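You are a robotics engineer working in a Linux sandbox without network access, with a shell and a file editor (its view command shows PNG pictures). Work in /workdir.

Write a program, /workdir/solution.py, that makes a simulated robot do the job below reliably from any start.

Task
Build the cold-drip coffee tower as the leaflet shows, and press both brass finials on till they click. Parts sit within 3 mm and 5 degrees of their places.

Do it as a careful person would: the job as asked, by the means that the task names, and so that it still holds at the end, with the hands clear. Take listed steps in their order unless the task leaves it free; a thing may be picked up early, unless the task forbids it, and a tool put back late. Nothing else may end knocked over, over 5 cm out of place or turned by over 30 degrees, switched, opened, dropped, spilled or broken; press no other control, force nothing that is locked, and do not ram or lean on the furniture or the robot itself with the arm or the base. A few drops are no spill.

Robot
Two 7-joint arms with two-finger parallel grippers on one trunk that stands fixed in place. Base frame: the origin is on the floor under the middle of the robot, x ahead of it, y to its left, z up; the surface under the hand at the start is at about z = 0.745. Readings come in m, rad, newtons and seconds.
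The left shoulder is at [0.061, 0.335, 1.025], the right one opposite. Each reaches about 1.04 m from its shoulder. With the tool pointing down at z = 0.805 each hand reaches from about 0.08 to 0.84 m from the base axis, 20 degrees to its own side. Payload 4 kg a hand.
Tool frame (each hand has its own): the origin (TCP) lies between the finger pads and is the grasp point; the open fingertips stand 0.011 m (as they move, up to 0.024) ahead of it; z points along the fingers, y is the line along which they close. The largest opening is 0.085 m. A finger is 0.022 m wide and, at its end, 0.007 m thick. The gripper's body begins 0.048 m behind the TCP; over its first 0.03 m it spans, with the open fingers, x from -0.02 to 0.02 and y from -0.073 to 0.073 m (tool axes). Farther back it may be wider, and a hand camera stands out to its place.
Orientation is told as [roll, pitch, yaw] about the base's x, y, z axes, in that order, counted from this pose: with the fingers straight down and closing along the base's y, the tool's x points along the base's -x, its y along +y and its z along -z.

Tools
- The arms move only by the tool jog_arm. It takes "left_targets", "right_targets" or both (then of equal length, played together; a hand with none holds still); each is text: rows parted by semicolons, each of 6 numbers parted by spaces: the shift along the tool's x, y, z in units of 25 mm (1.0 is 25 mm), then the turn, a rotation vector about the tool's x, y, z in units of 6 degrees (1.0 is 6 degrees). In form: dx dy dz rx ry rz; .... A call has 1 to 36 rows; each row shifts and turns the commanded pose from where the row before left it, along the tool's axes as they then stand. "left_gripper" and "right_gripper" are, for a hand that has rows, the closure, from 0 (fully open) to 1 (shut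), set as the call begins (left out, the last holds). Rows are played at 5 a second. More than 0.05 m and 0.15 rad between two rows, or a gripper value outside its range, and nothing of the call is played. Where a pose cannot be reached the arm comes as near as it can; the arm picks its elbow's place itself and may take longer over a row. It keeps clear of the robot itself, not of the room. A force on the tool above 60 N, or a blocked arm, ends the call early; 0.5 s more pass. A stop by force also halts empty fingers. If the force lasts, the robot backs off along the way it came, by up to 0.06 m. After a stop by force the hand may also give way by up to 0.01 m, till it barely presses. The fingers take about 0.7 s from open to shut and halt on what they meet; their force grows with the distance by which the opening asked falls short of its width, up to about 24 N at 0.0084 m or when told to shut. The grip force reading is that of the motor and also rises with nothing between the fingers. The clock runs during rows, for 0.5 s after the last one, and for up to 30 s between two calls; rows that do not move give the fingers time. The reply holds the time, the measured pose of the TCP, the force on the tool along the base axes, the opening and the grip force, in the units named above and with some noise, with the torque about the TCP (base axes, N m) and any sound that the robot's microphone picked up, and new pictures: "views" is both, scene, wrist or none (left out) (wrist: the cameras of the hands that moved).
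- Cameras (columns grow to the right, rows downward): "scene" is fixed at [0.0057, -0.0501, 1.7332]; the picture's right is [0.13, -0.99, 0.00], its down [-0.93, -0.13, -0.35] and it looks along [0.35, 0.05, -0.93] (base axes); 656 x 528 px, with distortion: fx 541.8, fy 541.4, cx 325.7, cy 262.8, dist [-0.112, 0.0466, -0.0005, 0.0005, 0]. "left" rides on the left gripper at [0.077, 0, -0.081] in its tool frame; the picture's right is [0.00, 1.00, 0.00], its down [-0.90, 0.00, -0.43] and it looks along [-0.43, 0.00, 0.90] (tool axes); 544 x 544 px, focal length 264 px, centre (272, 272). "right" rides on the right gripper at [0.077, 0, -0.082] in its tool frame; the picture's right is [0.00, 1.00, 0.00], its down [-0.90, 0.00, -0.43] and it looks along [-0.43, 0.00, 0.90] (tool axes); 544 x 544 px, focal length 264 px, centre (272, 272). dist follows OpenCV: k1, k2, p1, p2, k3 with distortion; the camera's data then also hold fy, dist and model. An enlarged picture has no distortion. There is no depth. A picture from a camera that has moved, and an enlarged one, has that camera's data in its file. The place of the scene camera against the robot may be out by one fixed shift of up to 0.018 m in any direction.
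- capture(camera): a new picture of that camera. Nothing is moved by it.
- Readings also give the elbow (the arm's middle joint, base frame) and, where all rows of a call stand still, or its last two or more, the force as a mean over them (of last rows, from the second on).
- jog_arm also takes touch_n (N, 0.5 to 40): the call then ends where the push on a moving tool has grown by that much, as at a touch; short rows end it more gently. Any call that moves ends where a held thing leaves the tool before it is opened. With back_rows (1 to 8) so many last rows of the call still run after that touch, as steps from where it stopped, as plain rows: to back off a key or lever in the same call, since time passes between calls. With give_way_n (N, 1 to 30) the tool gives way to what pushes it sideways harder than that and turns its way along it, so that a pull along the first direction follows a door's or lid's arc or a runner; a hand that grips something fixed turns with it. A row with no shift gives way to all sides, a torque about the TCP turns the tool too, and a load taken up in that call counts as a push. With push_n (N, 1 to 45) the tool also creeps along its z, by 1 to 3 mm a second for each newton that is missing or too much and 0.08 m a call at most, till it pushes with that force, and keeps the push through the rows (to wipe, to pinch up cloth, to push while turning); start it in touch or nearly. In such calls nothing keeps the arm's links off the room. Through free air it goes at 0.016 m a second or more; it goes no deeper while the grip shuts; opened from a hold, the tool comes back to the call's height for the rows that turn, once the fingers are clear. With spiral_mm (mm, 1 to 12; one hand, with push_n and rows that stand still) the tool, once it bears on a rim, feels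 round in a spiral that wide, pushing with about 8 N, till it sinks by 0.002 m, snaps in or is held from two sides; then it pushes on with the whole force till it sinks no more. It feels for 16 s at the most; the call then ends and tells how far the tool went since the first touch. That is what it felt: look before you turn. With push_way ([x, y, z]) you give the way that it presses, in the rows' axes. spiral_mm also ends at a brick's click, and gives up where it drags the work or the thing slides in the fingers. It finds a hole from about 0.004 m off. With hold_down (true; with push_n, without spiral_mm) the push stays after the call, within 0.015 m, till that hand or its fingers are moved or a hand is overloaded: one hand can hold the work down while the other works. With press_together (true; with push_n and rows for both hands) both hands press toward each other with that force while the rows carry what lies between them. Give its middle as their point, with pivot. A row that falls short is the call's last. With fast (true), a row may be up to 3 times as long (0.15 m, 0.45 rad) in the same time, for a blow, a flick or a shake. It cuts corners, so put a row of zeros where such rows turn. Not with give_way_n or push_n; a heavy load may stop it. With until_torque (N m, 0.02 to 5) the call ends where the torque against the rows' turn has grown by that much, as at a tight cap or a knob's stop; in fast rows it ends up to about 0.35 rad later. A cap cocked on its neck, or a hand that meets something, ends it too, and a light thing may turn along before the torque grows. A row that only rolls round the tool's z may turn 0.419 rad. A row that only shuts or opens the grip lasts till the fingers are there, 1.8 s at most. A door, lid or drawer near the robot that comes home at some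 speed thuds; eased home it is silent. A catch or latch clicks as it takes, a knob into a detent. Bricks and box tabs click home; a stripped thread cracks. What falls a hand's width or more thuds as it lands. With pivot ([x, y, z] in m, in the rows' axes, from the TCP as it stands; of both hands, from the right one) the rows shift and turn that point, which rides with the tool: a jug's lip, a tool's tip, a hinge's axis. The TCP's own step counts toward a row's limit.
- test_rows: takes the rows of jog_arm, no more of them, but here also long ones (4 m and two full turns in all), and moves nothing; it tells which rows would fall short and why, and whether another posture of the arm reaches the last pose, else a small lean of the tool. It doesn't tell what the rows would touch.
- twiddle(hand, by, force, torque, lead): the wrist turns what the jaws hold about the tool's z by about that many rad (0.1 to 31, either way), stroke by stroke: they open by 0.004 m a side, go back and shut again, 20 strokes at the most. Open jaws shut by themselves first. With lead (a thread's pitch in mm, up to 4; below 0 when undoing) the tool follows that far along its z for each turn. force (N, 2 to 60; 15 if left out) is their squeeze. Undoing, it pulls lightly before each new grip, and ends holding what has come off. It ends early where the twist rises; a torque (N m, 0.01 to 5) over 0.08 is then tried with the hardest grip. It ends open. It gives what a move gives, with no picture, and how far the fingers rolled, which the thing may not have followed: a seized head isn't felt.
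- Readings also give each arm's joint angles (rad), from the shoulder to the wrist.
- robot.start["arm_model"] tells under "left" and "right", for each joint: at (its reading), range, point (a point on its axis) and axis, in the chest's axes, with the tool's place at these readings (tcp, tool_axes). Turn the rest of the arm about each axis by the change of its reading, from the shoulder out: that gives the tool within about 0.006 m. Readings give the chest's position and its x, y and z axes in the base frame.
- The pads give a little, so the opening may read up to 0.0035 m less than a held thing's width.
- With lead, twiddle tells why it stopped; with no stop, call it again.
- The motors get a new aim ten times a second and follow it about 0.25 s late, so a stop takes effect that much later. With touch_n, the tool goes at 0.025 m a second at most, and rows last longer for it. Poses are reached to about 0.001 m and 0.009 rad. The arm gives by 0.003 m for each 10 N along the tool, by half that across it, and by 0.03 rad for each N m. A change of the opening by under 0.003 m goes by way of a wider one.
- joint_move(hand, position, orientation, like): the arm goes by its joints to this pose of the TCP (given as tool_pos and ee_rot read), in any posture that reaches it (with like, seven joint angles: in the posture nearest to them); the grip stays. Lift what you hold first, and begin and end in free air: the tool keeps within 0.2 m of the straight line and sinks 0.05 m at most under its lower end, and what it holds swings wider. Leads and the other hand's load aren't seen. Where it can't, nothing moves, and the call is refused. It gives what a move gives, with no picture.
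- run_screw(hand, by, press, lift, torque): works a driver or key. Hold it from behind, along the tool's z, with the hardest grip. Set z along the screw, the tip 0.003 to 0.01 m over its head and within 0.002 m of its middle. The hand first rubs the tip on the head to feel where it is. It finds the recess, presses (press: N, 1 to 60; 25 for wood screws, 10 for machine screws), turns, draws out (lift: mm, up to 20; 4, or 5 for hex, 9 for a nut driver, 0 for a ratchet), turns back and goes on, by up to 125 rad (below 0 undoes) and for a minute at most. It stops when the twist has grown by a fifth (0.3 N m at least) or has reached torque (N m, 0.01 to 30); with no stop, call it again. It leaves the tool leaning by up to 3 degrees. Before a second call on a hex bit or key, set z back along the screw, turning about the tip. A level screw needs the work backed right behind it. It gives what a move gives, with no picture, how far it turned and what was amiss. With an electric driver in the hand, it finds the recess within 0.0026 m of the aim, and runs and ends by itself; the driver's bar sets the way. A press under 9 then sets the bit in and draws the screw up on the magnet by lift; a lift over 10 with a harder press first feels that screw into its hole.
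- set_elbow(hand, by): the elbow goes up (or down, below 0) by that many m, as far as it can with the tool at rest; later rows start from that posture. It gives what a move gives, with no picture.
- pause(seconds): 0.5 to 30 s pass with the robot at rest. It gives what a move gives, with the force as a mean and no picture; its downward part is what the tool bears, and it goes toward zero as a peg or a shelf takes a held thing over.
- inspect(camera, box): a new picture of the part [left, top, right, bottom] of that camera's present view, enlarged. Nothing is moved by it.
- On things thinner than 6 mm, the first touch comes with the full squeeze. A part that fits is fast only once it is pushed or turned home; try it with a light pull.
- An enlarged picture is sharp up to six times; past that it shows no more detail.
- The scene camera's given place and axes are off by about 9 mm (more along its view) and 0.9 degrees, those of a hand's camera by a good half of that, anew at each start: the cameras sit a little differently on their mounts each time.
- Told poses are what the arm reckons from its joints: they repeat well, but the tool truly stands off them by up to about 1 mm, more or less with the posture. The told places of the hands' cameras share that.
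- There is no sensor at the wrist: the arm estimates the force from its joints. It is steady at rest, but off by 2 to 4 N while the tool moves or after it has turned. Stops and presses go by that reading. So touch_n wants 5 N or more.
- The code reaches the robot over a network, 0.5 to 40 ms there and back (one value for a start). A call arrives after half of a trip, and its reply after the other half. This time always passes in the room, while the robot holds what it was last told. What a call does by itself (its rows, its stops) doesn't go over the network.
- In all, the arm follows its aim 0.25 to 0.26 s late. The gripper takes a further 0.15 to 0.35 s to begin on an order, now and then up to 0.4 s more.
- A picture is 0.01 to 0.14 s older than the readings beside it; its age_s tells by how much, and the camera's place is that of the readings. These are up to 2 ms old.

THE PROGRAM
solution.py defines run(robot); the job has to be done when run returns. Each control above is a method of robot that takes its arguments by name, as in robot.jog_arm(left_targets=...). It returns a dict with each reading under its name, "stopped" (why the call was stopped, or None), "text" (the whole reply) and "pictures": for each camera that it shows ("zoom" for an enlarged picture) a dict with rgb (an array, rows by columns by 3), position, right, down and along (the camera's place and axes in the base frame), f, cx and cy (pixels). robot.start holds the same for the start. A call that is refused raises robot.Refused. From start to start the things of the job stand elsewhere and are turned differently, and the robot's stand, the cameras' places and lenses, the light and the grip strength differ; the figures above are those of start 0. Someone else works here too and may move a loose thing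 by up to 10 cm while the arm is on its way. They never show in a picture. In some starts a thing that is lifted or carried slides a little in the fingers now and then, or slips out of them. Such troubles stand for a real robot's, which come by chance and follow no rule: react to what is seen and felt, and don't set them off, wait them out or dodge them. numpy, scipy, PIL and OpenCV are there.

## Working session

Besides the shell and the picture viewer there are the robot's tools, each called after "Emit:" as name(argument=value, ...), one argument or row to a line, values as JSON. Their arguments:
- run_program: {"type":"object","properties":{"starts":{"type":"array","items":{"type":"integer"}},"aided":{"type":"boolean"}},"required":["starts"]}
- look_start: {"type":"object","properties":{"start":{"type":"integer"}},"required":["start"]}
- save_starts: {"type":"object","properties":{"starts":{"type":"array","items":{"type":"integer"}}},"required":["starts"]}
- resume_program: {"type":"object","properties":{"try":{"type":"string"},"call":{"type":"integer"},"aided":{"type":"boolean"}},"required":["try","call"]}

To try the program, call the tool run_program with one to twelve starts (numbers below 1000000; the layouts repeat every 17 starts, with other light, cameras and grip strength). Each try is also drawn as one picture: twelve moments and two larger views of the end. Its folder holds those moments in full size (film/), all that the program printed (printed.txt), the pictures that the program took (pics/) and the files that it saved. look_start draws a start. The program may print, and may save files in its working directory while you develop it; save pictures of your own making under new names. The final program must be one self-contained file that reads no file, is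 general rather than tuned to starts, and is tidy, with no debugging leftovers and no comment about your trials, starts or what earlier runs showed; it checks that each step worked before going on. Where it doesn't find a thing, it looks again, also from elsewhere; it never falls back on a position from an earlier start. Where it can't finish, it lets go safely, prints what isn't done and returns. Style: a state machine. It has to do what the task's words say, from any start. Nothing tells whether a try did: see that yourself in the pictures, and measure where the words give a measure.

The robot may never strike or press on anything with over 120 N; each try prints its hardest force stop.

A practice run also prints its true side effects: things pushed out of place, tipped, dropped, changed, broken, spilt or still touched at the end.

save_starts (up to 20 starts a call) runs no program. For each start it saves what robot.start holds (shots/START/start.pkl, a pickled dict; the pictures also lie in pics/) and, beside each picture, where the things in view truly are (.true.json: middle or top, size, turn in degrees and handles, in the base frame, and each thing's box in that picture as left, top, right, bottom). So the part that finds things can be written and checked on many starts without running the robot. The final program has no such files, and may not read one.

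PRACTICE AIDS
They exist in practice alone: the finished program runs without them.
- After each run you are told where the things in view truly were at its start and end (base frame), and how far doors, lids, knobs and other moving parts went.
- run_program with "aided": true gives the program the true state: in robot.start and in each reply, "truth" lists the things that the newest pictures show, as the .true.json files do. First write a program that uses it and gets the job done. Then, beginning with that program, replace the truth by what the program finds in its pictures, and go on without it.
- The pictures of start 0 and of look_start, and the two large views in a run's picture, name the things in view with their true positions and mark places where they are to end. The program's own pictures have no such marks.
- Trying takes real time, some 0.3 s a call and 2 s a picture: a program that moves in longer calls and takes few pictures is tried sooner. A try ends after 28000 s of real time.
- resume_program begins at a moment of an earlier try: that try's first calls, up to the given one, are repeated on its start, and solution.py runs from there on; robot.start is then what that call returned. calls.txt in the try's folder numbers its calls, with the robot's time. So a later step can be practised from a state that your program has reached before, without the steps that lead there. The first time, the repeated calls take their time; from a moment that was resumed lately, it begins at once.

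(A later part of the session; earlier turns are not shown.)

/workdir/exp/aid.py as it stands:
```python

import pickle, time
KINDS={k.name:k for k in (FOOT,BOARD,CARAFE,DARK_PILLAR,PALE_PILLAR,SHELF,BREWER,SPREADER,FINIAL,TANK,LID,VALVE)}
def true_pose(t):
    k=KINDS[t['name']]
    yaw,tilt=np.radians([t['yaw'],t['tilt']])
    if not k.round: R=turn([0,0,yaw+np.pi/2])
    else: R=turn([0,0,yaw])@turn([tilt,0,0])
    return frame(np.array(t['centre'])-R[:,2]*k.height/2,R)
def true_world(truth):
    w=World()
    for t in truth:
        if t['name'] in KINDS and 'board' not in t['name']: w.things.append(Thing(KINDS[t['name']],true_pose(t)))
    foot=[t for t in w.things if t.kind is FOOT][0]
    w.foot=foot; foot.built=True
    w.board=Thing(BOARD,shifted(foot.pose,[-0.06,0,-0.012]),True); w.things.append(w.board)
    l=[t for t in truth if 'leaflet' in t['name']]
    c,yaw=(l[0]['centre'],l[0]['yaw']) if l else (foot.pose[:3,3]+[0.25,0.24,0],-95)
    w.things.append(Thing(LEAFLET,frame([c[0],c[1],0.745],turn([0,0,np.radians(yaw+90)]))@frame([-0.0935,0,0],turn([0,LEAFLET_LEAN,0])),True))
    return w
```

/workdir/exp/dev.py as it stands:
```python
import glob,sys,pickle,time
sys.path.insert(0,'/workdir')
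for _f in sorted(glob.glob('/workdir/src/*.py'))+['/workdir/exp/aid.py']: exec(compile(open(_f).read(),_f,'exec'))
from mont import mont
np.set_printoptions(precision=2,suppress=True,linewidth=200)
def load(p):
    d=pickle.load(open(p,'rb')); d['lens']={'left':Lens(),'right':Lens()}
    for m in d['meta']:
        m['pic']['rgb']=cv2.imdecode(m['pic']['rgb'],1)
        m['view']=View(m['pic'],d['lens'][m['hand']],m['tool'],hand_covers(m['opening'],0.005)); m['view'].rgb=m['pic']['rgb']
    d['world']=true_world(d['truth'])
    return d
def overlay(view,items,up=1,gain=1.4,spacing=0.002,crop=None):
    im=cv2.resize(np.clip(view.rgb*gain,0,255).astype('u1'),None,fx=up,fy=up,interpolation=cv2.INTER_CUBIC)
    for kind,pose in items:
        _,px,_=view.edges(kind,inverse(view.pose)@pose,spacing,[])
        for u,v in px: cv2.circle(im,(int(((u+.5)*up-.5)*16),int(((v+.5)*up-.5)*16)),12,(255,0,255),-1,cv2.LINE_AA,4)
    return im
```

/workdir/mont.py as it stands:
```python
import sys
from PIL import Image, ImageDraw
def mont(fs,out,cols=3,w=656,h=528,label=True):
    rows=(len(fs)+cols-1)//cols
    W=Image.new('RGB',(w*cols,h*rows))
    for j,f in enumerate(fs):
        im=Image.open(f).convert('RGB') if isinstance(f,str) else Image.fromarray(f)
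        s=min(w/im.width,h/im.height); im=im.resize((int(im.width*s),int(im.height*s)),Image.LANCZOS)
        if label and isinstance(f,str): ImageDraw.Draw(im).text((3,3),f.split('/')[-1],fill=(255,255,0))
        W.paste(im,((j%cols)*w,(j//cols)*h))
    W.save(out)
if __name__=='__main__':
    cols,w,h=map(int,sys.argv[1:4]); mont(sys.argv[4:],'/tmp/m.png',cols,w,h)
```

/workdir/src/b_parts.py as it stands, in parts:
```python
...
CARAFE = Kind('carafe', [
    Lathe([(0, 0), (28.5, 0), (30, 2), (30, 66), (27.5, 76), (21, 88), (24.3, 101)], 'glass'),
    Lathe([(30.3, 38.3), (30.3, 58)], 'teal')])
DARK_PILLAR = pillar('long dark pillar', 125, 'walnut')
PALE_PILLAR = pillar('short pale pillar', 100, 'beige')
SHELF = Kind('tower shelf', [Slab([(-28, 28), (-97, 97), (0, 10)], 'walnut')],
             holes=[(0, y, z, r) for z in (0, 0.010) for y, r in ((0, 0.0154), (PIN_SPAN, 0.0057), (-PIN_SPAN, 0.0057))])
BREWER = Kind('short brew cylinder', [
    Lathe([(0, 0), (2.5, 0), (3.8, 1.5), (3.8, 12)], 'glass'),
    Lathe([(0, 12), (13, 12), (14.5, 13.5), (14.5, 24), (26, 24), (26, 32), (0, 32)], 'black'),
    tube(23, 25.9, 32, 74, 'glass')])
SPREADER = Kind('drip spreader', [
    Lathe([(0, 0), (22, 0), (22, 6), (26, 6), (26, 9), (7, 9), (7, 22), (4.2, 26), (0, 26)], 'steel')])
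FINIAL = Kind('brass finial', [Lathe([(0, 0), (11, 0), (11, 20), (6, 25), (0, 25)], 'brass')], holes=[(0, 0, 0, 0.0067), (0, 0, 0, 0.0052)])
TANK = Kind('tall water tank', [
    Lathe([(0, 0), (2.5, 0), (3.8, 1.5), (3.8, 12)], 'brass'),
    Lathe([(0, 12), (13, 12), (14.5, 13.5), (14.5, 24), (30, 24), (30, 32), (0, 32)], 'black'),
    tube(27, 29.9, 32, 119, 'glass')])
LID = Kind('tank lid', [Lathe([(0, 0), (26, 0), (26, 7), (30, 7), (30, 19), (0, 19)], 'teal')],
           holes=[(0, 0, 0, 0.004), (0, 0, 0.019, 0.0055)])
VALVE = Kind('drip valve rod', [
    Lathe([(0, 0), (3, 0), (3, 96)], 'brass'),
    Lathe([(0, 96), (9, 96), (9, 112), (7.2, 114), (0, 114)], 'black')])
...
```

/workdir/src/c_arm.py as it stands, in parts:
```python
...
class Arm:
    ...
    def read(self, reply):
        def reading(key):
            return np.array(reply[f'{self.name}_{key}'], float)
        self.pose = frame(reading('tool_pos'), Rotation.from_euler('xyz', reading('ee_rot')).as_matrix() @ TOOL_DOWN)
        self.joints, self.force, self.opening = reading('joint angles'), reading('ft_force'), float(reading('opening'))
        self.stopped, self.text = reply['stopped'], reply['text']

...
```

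Emit:
run_program(
  starts=[24,41,6,14],
  aided=true,
)

```text
start 24: the program ran to its end; ended at 735 s after 393 calls; force stops 0; side effects: none; picture: runs/010_start24/film.png
truly, at the start (base frame, m): carafe middle [0.472, 0.263, 0.807], turned 38.0 degrees; long dark pillar middle [0.49, 0.145, 0.832], turned -90.0 degrees; short pale pillar middle [0.49, -0.235, 0.82], turned -90.0 degrees; tower shelf middle [0.285, 0.05, 0.774], turned -90.0 degrees; long dark pillar middle [0.49, 0.085, 0.832], turned -90.0 degrees; short pale pillar middle [0.49, -0.295, 0.82], turned -90.0 degrees; tower shelf middle [0.285, -0.2, 0.774], turned -90.0 degrees; short brew cylinder middle [0.316, 0.269, 0.794], turned 59.0 degrees; drip spreader middle [0.409, 0.14, 0.77], turned -112.0 degrees; tall water tank middle [0.575, -0.367, 0.804], turned 146.0 degrees; tank lid middle [0.401, -0.457, 0.754], turned -19.0 degrees; drip valve rod middle [0.285, -0.365, 0.816], turned -90.0 degrees; brass finial middle [0.369, -0.339, 0.769], turned 46.0 degrees; brass finial middle [0.3, -0.469, 0.757], turned 154.0 degrees; slate foot middle [0.445, -0.075, 0.775], turned -90.0 degrees; drip tower leaflet middle [0.694, 0.179, 0.878], turned -102.0 degrees
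truly, at the end (base frame, m): carafe middle [0.445, -0.075, 0.827], turned 148.0 degrees; long dark pillar middle [0.445, -0.15, 0.852], turned -16.0 degrees; short pale pillar middle [0.445, -0.15, 0.975], turned -75.0 degrees; tower shelf middle [0.446, -0.075, 1.017], turned -90.0 degrees; long dark pillar middle [0.445, 0.0, 0.852], turned 129.0 degrees; short pale pillar middle [0.445, 0.0, 0.975], turned -88.0 degrees; tower shelf middle [0.445, -0.075, 0.907], turned -90.0 degrees; short brew cylinder middle [0.445, -0.074, 0.925], turned 87.0 degrees; drip spreader middle [0.445, -0.073, 0.968], turned 105.0 degrees; tall water tank middle [0.446, -0.076, 1.057], turned 147.0 degrees; tank lid middle [0.446, -0.075, 1.119], turned -180.0 degrees; drip valve rod middle [0.447, -0.076, 1.09], turned -90.0 degrees; brass finial middle [0.445, 0.0, 1.035], turned 15.0 degrees; brass finial middle [0.445, -0.15, 1.035], turned 91.0 degrees; drip tower leaflet middle [0.694, 0.179, 0.878], turned -102.0 degrees

.
.
.
.
.
.
.
.
.
.
.
.
.
.
.
.
.
.
.
.
.
.
.
.
.
.
.
.
.
.
.
.
.
.
.
.
.
.
.
.
.
.
.
.
.
.
.
.
.
.
.
.
.
.
.
.
.
.
.
.
.
.
.
.
.
.
.
.
.
.
.
.
.
.
.
.
.
.
.
.
.
.
.
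.
.
.
.
.
.
.
.
.
.
.
.
.
.
.
.
.
.
.
.
.
.
.
.
.
.
.
.
.
.
.
.
.
.
.
.
.
.
.
.
.
.
.
.
.
.
.
.
.
.
.
.
.
.
.
.
.
.
.
.
.
.
.
.
.
.
.
.
.
.
.
.
.
.
.
.
.
.
.
.
.
.
.
.
.
.
.
.
.
.
.
.
.
.
.
.
.
.
.
.
.
.
.
.
.
.
.
.
.
.
.
.
.
.
.
.
.
.
.
.
.
.
.
.
.
.
.
.
.
.
.
.
.
.
.
.
.
.
.
.
.
.
.
.
.
.
.
.
.
.
.
.
.
.
.
.
.
.
.
.
.
.
.
.
.
.
.
.
.
.
.
.
.
.
.
.
.
.
.
.
.
.
.
.
.
.
.
.
.
.
.
.
.
.
.
.
.
.
.
.
.
.
.
.
.
.
.
.
.
.
.
.
.
.
.
.
.
.
.
.
.
.
.
.
.
.
.
.
.
.
.
.
.
.
.
.
.
.
.
.
.
.
.
.
.
.
.
.
.
.
.
.
.
.
.
.
.
.
.
.
.
.
.
.
.
.
.
.
.
.
.
.
.
.
.
.
.
.
.
.
.
.
.
.
.
.
.
.
.
.
.
.
.
.
.
.
.
.
.
.
.
.
.
.
.
.
.
.
.
.
.
.
.
.
.
.
.
.
.
.
.
.
.
.
.
.
.
.
.
.
.
.
.
.
.
.
.
.
.
.
.
.
.
.
.
.
.
.
.
.
.
.
.
.
.
.
.
.
.
.
.
.
.
.
.
.
.
.
.
.
.
.
.
.
.
.
.
.
.
.
.
.
.
.
.
.
.
.
.
.
.
.
.
.
.
.
.
.
.
.
.
.
.
.
.
.
.
.
.
.
.
.
.
.
.
.
.
.
.
.
.
.
.
.
.
.
.
.
.
.
.
.
.
.
.
.
.
.
.
.
.
.
.
.
.
.
.
.
.
.
.
.
.
.
.
.
.
.
.
.
.
.
.
.
.
.
.
.
.
.
.
.
.
.
.
.
.
.
.
.
.
.
.
.
.
.
.
.
.
.
.
.
.
.
.
.
.
.
.
.
.
.
.
.
.
.
.
.
.
.
.
.
.
.
.
.
.
.
.
.
.
.
.
.
.
.
.
.
.
.
.
.
.
.
.
.
.
.
.
.
.
.
.
.
.
.
.
.
.
.
.
.
.
.
.
.
.
.
.
.
.
.
.
.
.
.
.
.
.
.
.
.
.
.
.
.
.
.
.
.
.
.
.
.
.
.
.
.
.
.
.
.
.
.
.
.
.
.
.
.
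.
.
.
.
.
.
.
.
.
.
.
.
.
.
.
.
.
.
.
.
.
.
.
.
.
.
.
.
.
.
.
.
.
.
.
.
.
.
.
.
.
.
.
.
.
.
.
.
.
.
.
.
.
.
.
.
.
.
.
.
.
.
.
.
.
.
.
.
.
.
.
.
.
.
.
.
.
.
.
.
.
.
.
.
.
.
.
.
.
.
.
.
.
.
.
.
.
.
.
.
.
.
.
.
.
.
.
.
.
.
.
.
.
.
.
.
.
.
.
.
.
.
.
.
.
.
.
.
.
.
.
.
.
.
.
.
.
.
.
.
.
.
.
.
.
.
.
.
.
.
.
.
.
.
.
.
.
.
.
.
.
.
.
.
.
.
.
.
.
.
.
.
.
.
.
.
.
.
.
.
.
.
.
.
.
.
.
.
.
.
.
.
.
.
.
.
.
.
.
.
.
.
.
.
.
.
.
.
.
.
.
.
.
.
.
.
.
.
.
.
.
.
.
.
.
.
.
.
.
.
.
.
.
.
.
.
.
.
.
.
.
.
.
.
.
.
.
.
.
.
.
.
.
.
.
.
.
.
.
.
.
.
.
.
.
.
.
.
.
.
.
.
.
.
.
.
.
.
.
.
.
.
.
.
.
.
.
.
.
.
.
.
.
.
.
.
.
.
.
.
.
.
.
.
.
.
.
.
.
.
.
.
.
.
.
.
.
.
.
.
.
.
.
.
.
.
.
.
.
.
.
.
.
.
.
.
.
.
.
.
.
.
.
.
.
.
.
.
.
.
.
.
.
.
.
.
.
.
.
.
.
.
.
.
.
.
.
.
.
.
.
.
.
.
.
.
.
.
.
.
.
.
.
.
.
.
.
.
.
.
.
.
.
.
.
.
.
.
.
.
.
.
.
.
.
.
.
.
.
.
.
.
.
.
.
.
.
.
.
.
.
.
.
.
.
.
.
.
.
.
.
.
.
.
.
.
.
.
.
.
.
.
.
.
.
.
.
.
.
.
.
.
.
.
.
.
.
.
.
.
.
.
.
.
.
.
.
.
.
.
.
.
.
.
.
.
.
.
.
.
.
.
.
.
.
.
.
.
.
.
.
.
.
.
.
.
.
.
.
.
.
.
.
.
.
.
.
.
.
.
.
.
.
.
.
.
.
.
.
.
.
.
.
.
.
.
.
.
.
.
.
.
.
.
.
.
.
.
.
.
.
.
.
.
.
.
.
.
.
.
.
.
.
.
.
.
.
.
.
.
.
.
.
.
.
.

start 41: the program crashed; ended at 355 s after 201 calls; force stops 0; side effects: none; picture: runs/010_start41/film.png
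truly, at the start (base frame, m): carafe middle [0.472, 0.263, 0.807], turned 38.0 degrees; long dark pillar middle [0.49, 0.145, 0.832], turned -90.0 degrees; short pale pillar middle [0.49, -0.235, 0.82], turned -90.0 degrees; tower shelf middle [0.285, 0.05, 0.774], turned -90.0 degrees; long dark pillar middle [0.49, 0.085, 0.832], turned -90.0 degrees; short pale pillar middle [0.49, -0.295, 0.82], turned -90.0 degrees; tower shelf middle [0.285, -0.2, 0.774], turned -90.0 degrees; short brew cylinder middle [0.316, 0.269, 0.794], turned 59.0 degrees; drip spreader middle [0.409, 0.14, 0.77], turned -112.0 degrees; tall water tank middle [0.575, -0.367, 0.804], turned 146.0 degrees; tank lid middle [0.401, -0.457, 0.754], turned -19.0 degrees; drip valve rod middle [0.285, -0.365, 0.816], turned -90.0 degrees; brass finial middle [0.369, -0.339, 0.769], turned 46.0 degrees; brass finial middle [0.3, -0.469, 0.757], turned 154.0 degrees; slate foot middle [0.445, -0.075, 0.775], turned -90.0 degrees; drip tower leaflet middle [0.694, 0.179, 0.878], turned -102.0 degrees
truly, at the end (base frame, m): carafe middle [0.445, -0.074, 0.827], turned 152.0 degrees; long dark pillar middle [0.445, -0.15, 0.852], turned -17.0 degrees; short pale pillar middle [0.599, -0.319, 0.757], turned -14.0 degrees; tower shelf middle [0.285, 0.05, 0.774], turned -90.0 degrees; long dark pillar middle [0.445, 0.0, 0.852], turned 134.0 degrees; short pale pillar middle [0.445, 0.0, 0.975], turned -89.0 degrees; tower shelf middle [0.445, -0.074, 0.907], turned -90.0 degrees; short brew cylinder middle [0.445, -0.074, 0.925], turned 90.0 degrees; drip spreader middle [0.445, -0.074, 0.968], turned -61.0 degrees; tall water tank middle [0.644, -0.425, 0.775], turned -136.0 degrees;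 brass finial middle [0.3, -0.469, 0.757], turned 154.0 degrees; slate foot middle [0.445, -0.075, 0.775], turned -90.0 degrees; beige parts board middle [0.385, -0.075, 0.8], turned -90.0 degrees; drip tower leaflet middle [0.694, 0.179, 0.878], turned -102.0 degrees
6 -0.8 -0.4] F [-0.8  1.   1.7] open 23.5 ['the right tool went since the first touch: [-0.001, 0.0013, -0.0133]'] STOP
   true [ 0.   0.  -0.5] 0 -15.0
3 tower shelf left (15, True) 1.8
   offset 3 [ 3. -0.  0.] along closing -3.0
   hover    [ 2.7 -0.2 31.3] F [-0.8  2.2  1.2] open 56.1 [] 
   down     [ 2.7 -0.7 30.5] F [ 0.2 -0.7  0.7] open 56.1 [] STOP
   spiral   [ 2.6 -1.5  3.6] F [-0.6  0.3  1.1] open 56.1 ['the left tool went since the first touch: [0.0, -0.0008, -0.0149]'] STOP
   spiral   [ 6.  -5.8  4. ] F [-1.9  1.9  7.8] open 56.1 ['the left tool went since the first touch: [0.0034, -0.0044, 0.0006]'] 
   down2    [ 0.1 -0.2  2.8] F [-1.1 -0.5  3.4] open 56.1 [] STOP
   true [0. 0. 0.] 0 -90.0
4 short brew cylinder right (45, True) 2.2
   offset 2 [-0.2 -2.   0. ] along closing -0.2
   hover    [-0.6 -2.1 28.2] F [ 1.3  0.  -0.9] open 52.0 [] 
   down     [-0.3 -1.7  0.5] F [-0.3  1.2 -0.8] open 52.0 [] STOP
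   true [-1.  0.  0.] 0 90.0
5 drip spreader right (15, True) 5.6
   offset 3 [2.9 0.6 0. ] along closing 3.0
   hover    [ 3.1  1.  10. ] F [-0.7  1.4 -0.6] open 13.6 [] 
   down     [3.  1.1 4.9] F [ 0.2 -0.6  1.3] open 13.6 [] STOP
   spiral   [ 0.6  0.6 -1.9] F [ 0.1 -2.   0.3] open 13.6 ['the right tool went since the first touch: [-0.003, -0.0011, -0.0064]'] STOP
   true [ 0.  1. -1.] 0 -60.0
6 short pale pillar right (30, True) 3.6
   offset 3 [-2.9 -0.9  0. ] along closing -3.0
   hover    [-2.9 -1.1 21.1] F [-0.5 -0.9 -2.1] open 23.5 [] 
   down     [-1.9 -0.7  1.8] F [ 0.3 -1.2  0.1] open 23.5 [] STOP
   true [ 0.  0. -0.] 0 -89.0
7 short pale pillar right (45, True) 3.1
   offset 4 [ 1.5 -3.7  0. ] along closing 0.5
Traceback (most recent call last):
  File "solution.py", line 980, in run
    if not p.travel(hover,[leave]): print('no way'); return
           ~~~~~~~~^^^^^^^^^^^^^^^
  File "solution.py", line 762, in travel
    if route is not None and self.drive(route, then):
                             ~~~~~~~~~~^^^^^^^^^^^^^
  File "solution.py", line 755, in drive
    raise Setback(f'the {self.arm.name} arm was stopped on its way: {self.arm.stopped}')
<run_path>.Setback: the right arm was stopped on its way: stopped in row 7 (right hand): the held thing left the tool; the commanded pose is now the measured one

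start 6: the program ran to its end; ended at 800 s after 409 calls; force stops 0; side effects: none; picture: runs/010_start6/film.png
truly, at the start (base frame, m): carafe middle [0.439, 0.306, 0.795], turned -56.0 degrees; long dark pillar middle [0.54, 0.145, 0.832], turned -90.0 degrees; short pale pillar middle [0.54, -0.235, 0.82], turned -90.0 degrees; tower shelf middle [0.335, 0.05, 0.774], turned -90.0 degrees; long dark pillar middle [0.54, 0.085, 0.832], turned -90.0 degrees; short pale pillar middle [0.54, -0.295, 0.82], turned -90.0 degrees; tower shelf middle [0.335, -0.2, 0.774], turned -90.0 degrees; short brew cylinder middle [0.418, 0.164, 0.794], turned -153.0 degrees; drip spreader middle [0.351, 0.249, 0.77], turned -69.0 degrees; tall water tank middle [0.423, -0.354, 0.816], turned -70.0 degrees; tank lid middle [0.346, -0.458, 0.754], turned 6.0 degrees; drip valve rod middle [0.335, -0.365, 0.816], turned -90.0 degrees; brass finial middle [0.463, -0.449, 0.757], turned 177.0 degrees; brass finial middle [0.599, -0.452, 0.757], turned 150.0 degrees; slate foot middle [0.495, -0.075, 0.775], turned -90.0 degrees; beige parts board middle [0.435, -0.075, 0.8], turned -90.0 degrees
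truly, at the end (base frame, m): carafe middle [0.495, -0.074, 0.827], turned 30.0 degrees; long dark pillar middle [0.495, -0.15, 0.852], turned -34.0 degrees; short pale pillar middle [0.495, -0.15, 0.975], turned -104.0 degrees; tower shelf middle [0.496, -0.074, 0.907], turned -90.0 degrees; long dark pillar middle [0.495, 0.0, 0.852], turned 136.0 degrees; short pale pillar middle [0.495, 0.0, 0.975], turned 162.0 degrees; tower shelf middle [0.496, -0.074, 1.017], turned -90.0 degrees; short brew cylinder middle [0.496, -0.075, 0.925], turned -88.0 degrees; drip spreader middle [0.351, 0.249, 0.77], turned -68.0 degrees; tall water tank middle [0.496, -0.075, 1.057], turned 121.0 degrees; tank lid middle [0.495, -0.074, 1.119], turned -14.0 degrees; drip valve rod middle [0.495, -0.073, 1.09], turned -135.0 degrees; brass finial middle [0.495, -0.15, 1.035], turned 16.0 degrees; brass finial middle [0.495, 0.0, 1.035], turned 1.0 degrees

.
.
.
.
.
.
.
.
.
.
.
.
.
.
.
.
.
.
.
.
.
.
.
.
.
.
.
.
.
.
.
.
.
.
.
.
.
.
.
.
.
.
.
.
.
.
.
.
.
.
.
.
.
.
.
.
.
.
.
.
.
.
.
.
.
.
.
.
.
.
.
.
.
.
.
.
.
.
.
.
.
.
.
.
.
.
.
.
.
.
.
.
.
.
.
.
.
.
.
.
.
.
.
.
.
.
.
.
.
.
.
.
.
.
.
.
.
.
.
.
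.
.
.
.
.
.
.
.
.
.
.
.
.
.
.
.
.
.
.
.
.
.
.
.
.
.
.
.
.
.
.
.
.
.
.
.
.
.
.
.
.
.
.
.
.
.
.
.
.
.
.
.
.
.
.
.
.
.
.
.
.
.
.
.
.
.
.
.
.
.
.
.
.
.
.
.
.
.
.
.
.
.
.
.
.
.
.
.
.
.
.
.
.
.
.
.
.
.
.
.
.
.
.
.
.
.
.
.
.
.
.
.
.
.
.
.
.
.
.
.
.
.
.
.
.
.
.
.
.
.
.
.
.
.
.
.
.
.
.
.
.
.
.
.
.
.
.
.
.
.
.
.
.
.
.
.
.
.
.
.
.
.
.
.
.
.
.
.
.
.
.
.
.
.
.
.
.
.
.
.
.
.
.
.
.
.
.
.
.
.
.
.
.
.
.
.
.
.
.
.
.
.
.
.
.
.
.
.
.
.
.
.
.
.
.
.
.
.
.
.
.
.
.
.
.
.
.
.
.
.
.
.
.
.
.
.
.
.
.
.
.
.
.
.
.
.
.
.
.
.
.
.
.
.
.
.
.
.
.
.
.
.
.
.
.
.
.
.
.
.
.
.
.
.
.
.
.
.
.
.
.
.
.
.
.
.
.
.
.
.
.
.
.
.
.
.
.
.
.
.
.
.
.
.
.
.
.
.
.
.
.
.
.
.
.
.
.
.
.
.
.
.
.
.
.
.
.
.
.
.
.
.
.
.
.
.
.
.
.
.
.
.
.
.
.
.
.
.
.
.
.
.
.
.
.
.
.
.
.
.
.
.
.
.
.
.
.
.
.
.
.
.
.
.
.
.
.
.
.
.
.
.
.
.
.
.
.
.
.
.
.
.
.
.
.
.
.
.
.
.
.
.
.
.
.
.
.
.
.
.
.
.
.
.
.
.
.
.
.
.
.
.
.
.
.
.
.
.
.
.
.
.
.
.
.
.
.
.
.
.
.
.
.
.
.
.
.
.
.
.
.
.
.
.
.
.
.
.
.
.
.
.
.
.
.
.
.
.
.
.
.
.
.
.
.
.
.
.
.
.
.
.
.
.
.
.
.
.
.
.
.
.
.
.
.
.
.
.
.
.
.
.
.
.
.
.
.
.
.
.
.
.
.
.
.
.
.
.
.
.
.
.
.
.
.
.
.
.
.
.
.
.
.
.
.
.
.
.
.
.
.
.
.
.
.
.
.
.
.
.
.
.
.
.
.
.
.
.
.
.
.
.
.
.
.
.
.
.
.
.
.
.
.
.
.
.
.
.
.
.
.
.
.
.
.
.
.
.
.
.
.
.
.
.
.
.
.
.
.
.
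.
.
.
.
.
.
.
.
.
.
.
.
.
.
.
.
.
.
.
.
.
.
.
.
.
.
.
.
.
.
.
.
.
.
.
.
.
.
.
.
.
.
.
.
.
.
.
.
.
.
.
.
.
.
.
.
.
.
.
.
.
.
.
.
.
.
.
.
.
.
.
.
.
.
.
.
.
.
.
.
.
.
.
.
.
.
.
.
.
.
.
.
.
.
.
.
.
.
.
.
.
.
.
.
.
.
.
.
.
.
.
.
.
.
.
.
.
.
.
.
.
.
.
.
.
.
.
.
.
.
.
.
.
.
.
.
.
.
.
.
.
.
.
.
.
.
.
.
.
.
.
.
.
.
.
.
.
.
.
.
.
.
.
.
.
.
.
.
.
.
.
.
.
.
.
.
.
.
.
.
.
.
.
.
.
.
.
.
.
.
.
.
.
.
.
.
.
.
.
.
.
.
.
.
.
.
.
.
.
.
.
.
.
.
.
.
.
.
.
.
.
.
.
.
.
.
.
.
.
.
.
.
.
.
.
.
.
.
.
.
.
.
.
.
.
.
.
.
.
.
.
.
.
.
.
.
.
.
.
.
.
.
.
.
.
.
.
.
.
.
.
.
.
.
.
.
.
.
.
.
.
.
.
.
.
.
.
.
.
.
.
.
.
.
.
.
.
.
.
.
.
.
.
.
.
.
.
.
.
.
.
.
.
.
.
.
.
.
.
.
.
.
.
.
.
.
.
.
.
.
.
.
.
.
.
.
.
.
.
.
.
.
.
.
.
.
.
.
.
.
.
.
.
.
.
.
.
.
.
.
.
.
.
.
.
.
.
.
.
.
.
.
.
.
.
.
.
.
.
.
.
.
.
.
.
.
.
.
.
.
.
.
.
.
.
.
.
.
.
.
.
.
.
.
.
.
.
.
.
.
.
.
.
.
.
.
.
.
.
.
.
.
.
.
.
.
.
.
.
.
.
.
.
.
.
.
.
.
.
.
.
.
.
.
.
.
.
.
.
.
.
.
.
.
.
.
.
.
.
.
.
.
.
.
.
.
.
.
.
.
.
.
.
.
.
.
.
.
.
.
.
.
.
.
.
.
.
.
.
.
.
.
.
.
.
.
.
.
.
.
.
.
.
.
.
.
.
.
.
.
.
.
.
.
.
.
.
.
.
.
.
.
.
.
.
.
.
.
.

start 14: the program crashed; ended at 152 s after 73 calls; force stops 0; side effects: tower long1 is still touched; picture: runs/010_start14/film.png
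truly, at the start (base frame, m): carafe middle [0.486, 0.296, 0.807], turned 113.0 degrees; long dark pillar middle [0.49, 0.195, 0.832], turned -90.0 degrees; short pale pillar middle [0.49, -0.185, 0.82], turned -90.0 degrees; tower shelf middle [0.285, 0.1, 0.774], turned -90.0 degrees; long dark pillar middle [0.49, 0.135, 0.832], turned -90.0 degrees; short pale pillar middle [0.49, -0.245, 0.82], turned -90.0 degrees; tower shelf middle [0.285, -0.15, 0.774], turned -90.0 degrees; short brew cylinder middle [0.272, 0.261, 0.794], turned -131.0 degrees; drip spreader middle [0.416, 0.164, 0.77], turned 116.0 degrees; tall water tank middle [0.389, -0.327, 0.816], turned 68.0 degrees; tank lid middle [0.582, -0.233, 0.754], turned 104.0 degrees; drip valve rod middle [0.285, -0.315, 0.816], turned -90.0 degrees; brass finial middle [0.557, -0.041, 0.757], turned -117.0 degrees; brass finial middle [0.252, -0.302, 0.769], turned 88.0 degrees; slate foot middle [0.445, -0.025, 0.775], turned -90.0 degrees; beige parts board middle [0.385, -0.025, 0.8], turned -90.0 degrees
truly, at the end (base frame, m): carafe middle [0.446, -0.025, 0.827], turned -135.0 degrees; long dark pillar middle [0.489, 0.195, 1.173], turned -90.0 degrees; short pale pillar middle [0.49, -0.185, 0.82], turned -90.0 degrees; tower shelf middle [0.285, 0.1, 0.774], turned -90.0 degrees; long dark pillar middle [0.445, 0.05, 0.852], turned 150.0 degrees; short pale pillar middle [0.49, -0.245, 0.82], turned -90.0 degrees; tower shelf middle [0.285, -0.15, 0.774], turned -90.0 degrees; short brew cylinder middle [0.272, 0.261, 0.794], turned -131.0 degrees; drip spreader middle [0.416, 0.164, 0.77], turned 116.0 degrees; tall water tank middle [0.389, -0.327, 0.816], turned 68.0 degrees; tank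 lid middle [0.582, -0.233, 0.754], turned 104.0 degrees; drip valve rod middle [0.285, -0.315, 0.816], turned -90.0 degrees; brass finial middle [0.557, -0.041, 0.757], turned -117.0 degrees; brass finial middle [0.252, -0.302, 0.769], turned 88.0 degrees; drip tower leaflet middle [0.68, 0.256, 0.878], turned -84.0 degrees
0 carafe left (45, True) 4.7
   offset 2 [-1.4  1.5  0. ] along closing -1.8
   hover    [-1.   1.9  8.7] F [-0.7 -2.8  0.5] open 58.3 [] 
   down     [-1.1  0.9  3.4] F [ 0.1 -0.4  2.1] open 58.3 [] STOP
   spiral   [ 2.4 -1.   2.5] F [-7.   7.6  7.2] open 58.3 ['the left tool went since the first touch: [0.0034, -0.002, -0.001]'] 
   true [ 1.   0.  -0.5] 0 -135.0
1 long dark pillar right (45, True) 3.3
   offset 3 [-1.9  2.3  0. ] along closing -1.8
   hover    [-2.5  2.7 20.6] F [-2.   0.7 -0.3] open 23.8 [] 
   down     [-2.8  2.7 16.1] F [ 0.4 -0.2  0.6] open 23.8 [] STOP
   spiral   [-1.1  1.4  0.2] F [ 0.6 -1.   1.2] open 23.8 ['the right tool went since the first touch: [0.0017, -0.0012, -0.0157]'] STOP
   true [ 0.   0.  -0.5] 0 150.0
2 long dark pillar right (45, True) 3.1
   offset 4 [ 2.4 -3.2  0. ] along closing 2.4
Traceback (most recent call last):
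  File "solution.py", line 980, in run
    if not p.travel(hover,[leave]): print('no way'); return
           ~~~~~~~~^^^^^^^^^^^^^^^
  File "solution.py", line 767, in travel
    self.go_home()
    ~~~~~~~~~~~~^^
  File "solution.py", line 777, in go_home
    self.arm.unwind()
    ~~~~~~~~~~~~~~~^^
  File "solution.py", line 428, in unwind
    self.read(self.robot.joint_move(hand=self.name, position=self.home[:3, 3].tolist(),
              ~~~~~~~~~~~~~~~~~~~~~^^^^^^^^^^^^^^^^^^^^^^^^^^^^^^^^^^^^^^^^^^^^^^^^^^^^
Refused: it found no way there; nothing moved
```

```bash
cd /workdir; for s in 24 6; do grep -v "^\.$" runs/010_start$s/printed.txt | grep -v "hover\|^$" | sed "s/\['the [a-z]* tool went since the first touch://; s/open [0-9.]* //; s/\[\] //; s/  */ /g" | cut -c1-110 | tr '\n' '|' | sed 's/|\([0-9]\)/\n\1/g'; echo; done
```

```text
0 carafe right (45, True) 4.1| offset 3 [-1.5 -2.6 0. ] along closing -2.9| down [-1.3 -1.5 2.6] F [0.1 1.3 1.1] STOP| true [ 0. 0. -0.5] 0 148.0
1 long dark pillar right (45, True) 3.0| offset 3 [1.6 2.6 0. ] along closing -3.0| down [ 1.4 2.2 21.6] F [ 0.4 -0.3 -0.6] STOP| spiral [-3.2 0.4 5.7] F [ 1.2 0.7 -0.4] [-0.0048, -0.0019, -0.016]'] STOP| spiral [-6.3 1.4 5.2] F [ 1.4 -2.5 10.3] [-0.0031, 0.0006, -0.0003]'] | down2 [-2.5 0.5 9.9] F [-1. 1.3 1.8] STOP| true [ 0. 0. -0.5] 0 138.0
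2 long dark pillar right (45, True) 3.3| offset 3 [-1.9 2.3 0. ] along closing -1.9| down [-1. 1.8 2.2] F [ 0.9 -1.4 -0.2] STOP| true [ 0. 0. -0.5] 0 -13.0
3 tower shelf left (15, True) 1.8| offset 3 [1.5 2.6 0. ] along closing -1.5| down [1.4 3.4 1. ] F [-0.7 1.5 0.6] STOP| true [1. 1. 0.] 0 -90.0
4 short brew cylinder right (45, True) 2.2| offset 3 [-0.8 -2.9 0. ] along closing -0.8| down [ 0.4 -2. 12.5] F [-1.5 0.6 0.6] STOP| spiral [ 1.6 3.9 13. ] F [-2.8 -3. 8.9] [0.0012, 0.0061, 0.0008]'] | spiral [0.1 7.8 1.8] F [ 0. 1.3 -0.7] [-0.0018, 0.004, -0.0112]'] STOP| true [ 0. -1. 0.] 0 86.0
5 drip spreader left (15, True) 5.6| offset 4 [-0.3 4. 0. ] along closing 0.3| down [0.2 2.5 5.5] F [ 0.8 0.1 -0.8] STOP| spiral [ 0.1 1.4 -0.4] F [-0.8 -0.9 0.5] [-0.0002, -0.0019, -0.0057]'] STOP| true [ 0. 1. -1.] 0 105.0
6 short pale pillar right (30, True) 3.6| offset 3 [-1.9 2.3 0. ] along closing -1.3| down [-2.2 1.9 0.9] F [ 1.2 -1.4 0.6] STOP| true [ 0. 1. -0.] 0 -90.0
7 short pale pillar right (45, True) 3.1| offset 3 [1.2 2.8 0. ] along closing 1.9| down [ 1. 3.3 18.6] F [1.9 1.9 0.4] STOP| spiral [-5.2 2.9 3.4] F [ 2.3 -1.8 8.1] [-0.0063, 0.0007, 0.0005]'] | spiral [-9.8 -0.5 3.7] F [3. 1.1 7.6] [-0.0046, -0.0036, 0.0002]'] | down2 [-0.5 0.7 2.7] F [0.6 0. 2.2] STOP| true [ 0. 0. -0.] 0 -75.0
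8 tower shelf right (15, True) 2.2| offset 2 [ 2. -0.3 0. ] along closing 2.0| down [ 1.1 -0.8 1.2] F [0.3 0.6 1.5] STOP| true [ 1. -1. 0.] 0 -90.0
9 brass finial right (30, False) 5.8| offset 2 [-1.4 -1.4 0. ] along closing 1.7| down [-0.7 -1.6 1.3] F [0.7 3.8 5. ] STOP| push [-0.2 -1.2 0.3] F [0.8 0.9 9.8] ['heard: snap'] | true [0. 0. 0.5] 0 15.0
10 brass finial right (30, False) 6.0| offset 4 [0.7 3.9 0. ] along closing -1.7| down [ 1.3 3.4 16. ] F [ 0.8 -0.1 1.5] STOP| spiral [-4.9 4.3 16.2] F [ 0.1 -2.5 7.3] [-0.0055, 0.0012, 0.0001]'] | spiral [-3.6 9.5 16.3] F [-1.5 -0.5 7.7] [0.0011, 0.005, 0.0003]'] | down2 [ 0.2 -0.1 0.2] F [ 0.2 -1.3 2.2] ['heard: snap'] STOP| push [ 0.4 -0.3 0.1] F [-2.3 -1.3 10.7] | true [0. 1. 0.5] 0 91.0
11 tall water tank right (45, True) 4.0| offset 2 [ 0.6 -1.9 0. ] along closing 1.8| down [ 0.9 -1.1 12. ] F [-0.2 -3.2 1.2] STOP| spiral [ 0.2 -0.5 0.6] F [ 1. 0.1 -1.5] [-0.0011, 0.0006, -0.0111]'] STOP| true [ 1. -1. -0.5] 0 147.0
12 tank lid right (15, True) 5.6| offset 2 [ 0.7 -1.9 0. ] along closing 0.7| down [-0.1 -1.6 -0.5] F [ 0.8 -0.3 -0.4] STOP| true [ 1. -2. -0.5] 0 -180.0
13 drip valve rod left (45, True) 6.0| offset 3 [2.5 1.6 0. ] along closing -2.5| down [ 3. 0.1 -0.6] F [0.2 1.3 1.3] STOP| true [ 2. -1. 0.] 0 -90.0|
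0 carafe right (45, True) 3.9| offset 3 [0.9 2.9 0. ] along closing 2.7| down [ 1. 1.5 -0.9] F [ 0.9 -4.1 -2. ] STOP| true [ 0. 1. -0.5] 0 30.0
1 long dark pillar left (45, True) 2.8| offset 4 [1.3 3.8 0. ] along closing -2.2| down [ 0.4 1.8 13.2] F [-1.1 -2.5 1.2] STOP| spiral [-0. 0.3 0. ] F [ 0.4 -0.6 0.8] [-0.0004, -0.0019, -0.0129]'] STOP| true [ 0. 0. -0.5] 0 150.0
2 long dark pillar right (45, True) 2.9| offset 3 [2.6 1.5 0. ] along closing 2.6| down [ 3.6 1.8 14.2] F [-0.4 0.7 -0.2] STOP| spiral [ 0.9 -0.9 -1.7] F [-0.6 0.1 0.9] [-0.003, -0.0028, -0.0159]'] STOP| true [ 0. 0. -0.5] 0 -15.0
3 tower shelf right (15, True) 1.8| offset 2 [-0.7 1.9 0. ] along closing -0.7| down [-1. 2.3 25.2] F [ 0. -0.2 1. ] STOP| spiral [-6. 4.5 25.4] F [ 0.3 -0.1 8.3] [-0.0055, 0.0015, 0.0002]'] | spiral [-5. 10.1 25.7] F [-1. -1.4 8.1] [0.001, 0.0057, 0.0002]'] | down2 [-0.5 -0.2 19.2] F [-0.3 1. -0.6] STOP| true [1. 0. 0.] 0 -90.0
4 short brew cylinder right (45, True) 2.1| offset 4 [ 3.9 -0.8 0. ] along closing 3.9| down [ 5.2 -0.9 12.9] F [-0.1 1. 1.6] STOP| spiral [ 5.4 -7.2 7.3] F [0.5 0.2 0.2] [-0.0008, -0.0066, -0.0052]'] | spiral [ 9.9 -9.3 2.2] F [-3. 4.5 5.8] [0.0043, -0.004, 0.0005]'] | true [ 1. -1. 0.] 0 -88.0
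5 drip spreader left (15, True) 6.3| offset 4 [3.9 0.7 0. ] along closing -3.1| down [ 3.4 0.3 -3.6] F [-0.8 -0.7 -1.3] | true [-144. 324. -199.] 0 -68.0
6 short pale pillar right (45, True) 3.0| offset 2 [-1.3 -1.5 0. ] along closing 1.8| down [-1.7 -0.8 26.6] F [-0.1 0.6 0.4] STOP| spiral [ 0.8 4.8 11.4] F [-0.3 -2.1 7.3] [0.0015, 0.0057, 0.0002]'] | spiral [-3.1 1.1 11. ] F [2. 0.1 7.4] [-0.0041, -0.0037, -0.0001]'] | down2 [-0.2 0.4 11.3] F [ 1.4 -1.3 1.2] STOP| true [ 0. 0. -0.] 0 154.0
7 short pale pillar right (45, True) 2.4| offset 3 [1.9 2.3 0. ] along closing 1.9| down [1.6 1.8 0. ] F [-1.1 -0.2 4.4] | true [ 0. 1. -0.] 0 -105.0
8 tower shelf left (15, True) 2.1| offset 4 [ 0.5 -4. 0. ] along closing -0.5| down [ 0.3 -4.1 30.1] F [-0.6 2. 0.9] STOP| spiral [ 0. -4.4 23.8] F [0.3 2.6 0.1] [0.0004, -0.0001, -0.005]'] STOP| spiral [-2.8 -0.5 4.5] F [0.2 1.3 0.8] [-0.0031, 0.0045, -0.0193]'] STOP| down2 [0.5 0.7 4.5] F [0.6 0.3 1.7] STOP| true [0. 1. 0.] 0 -90.0
9 brass finial right (30, True) 4.7| offset 2 [-1.6 1.2 0. ] along closing -1.6| down [-1.3 0.8 -0.2] F [-0.4 -1.4 4.5] ['heard: snap'] | push [-1. 1.1 -0.3] F [-0.9 -2.1 11.4] | true [0. 1. 0.5] 0 0.0
10 brass finial right (0, True) 5.5| offset 3 [-2.8 -0.9 0. ] along closing -2.8| down [-2.5 -0.5 14.9] F [-0.4 0.6 1.4] STOP| spiral [-0.1 0.9 -0.9] F [-1.3 0.2 1.3] [0.0035, 0.0016, -0.0157]', 'heard: snap'] STOP| push [ 0.4 1. -1. ] F [-2.1 -0.4 11.2] | true [0. 1. 0.5] 0 15.0
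11 tall water tank right (15, True) 4.8| offset 3 [1.1 2.8 0. ] along closing 0.4| down [ 1.6 2.1 10.5] F [ 0. 1.4 -2.3] STOP| spiral [2.7 8.1 0.2] F [-0.5 -2.1 6.2] [0.0011, 0.0058, 0.0007]'] | true [ 1. 2. -0.5] 0 120.0
12 tank lid right (15, False) 7.3| offset 3 [-2.9 0.8 0. ] along closing 3.0| down [-3. 0.7 7. ] F [-0.4 0.6 -0.4] STOP| spiral [-1.3 -3.7 0.4] F [1.8 0.1 0.4] [0.0019, -0.0042, -0.0066]'] STOP| true [ 1. -1. -0.5] 0 -14.0
13 drip valve rod right (45, False) 6.8| offset 3 [0.3 3. 0. ] along closing -0.3| down [0.7 2. 0.1] F [-0.8 -1.3 -0.2] STOP| true [0. 2. 0.] 0 -135.0|
```

```bash
cd /workdir && cat > exp/slides.py <<'E'
exec(open('/workdir/exp/dev.py').read())
KS=[CARAFE,DARK_PILLAR,DARK_PILLAR,SHELF,BREWER,SPREADER,PALE_PILLAR,PALE_PILLAR,SHELF,FINIAL,FINIAL,TANK,LID,VALVE]
ims=[]
for run,steps in (('010_start24',(1,7)),('010_start6',(3,5,6,8))):
    d=load(f'runs/{run}/data.pkl')
    for n in steps:
        for lab in ('held','hover'):
            m=[m for m in d['meta'] if m['step']==n and m['label']==lab][0]
            ims.append(overlay(m['view'],[(KS[n],m['tool']@m['hold'])],1,1.6,0.004)[70:400,107:437])
mont(ims,'/tmp/m.png',4,400,400)
E
python exp/slides.py
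```

```text
(no output)
```

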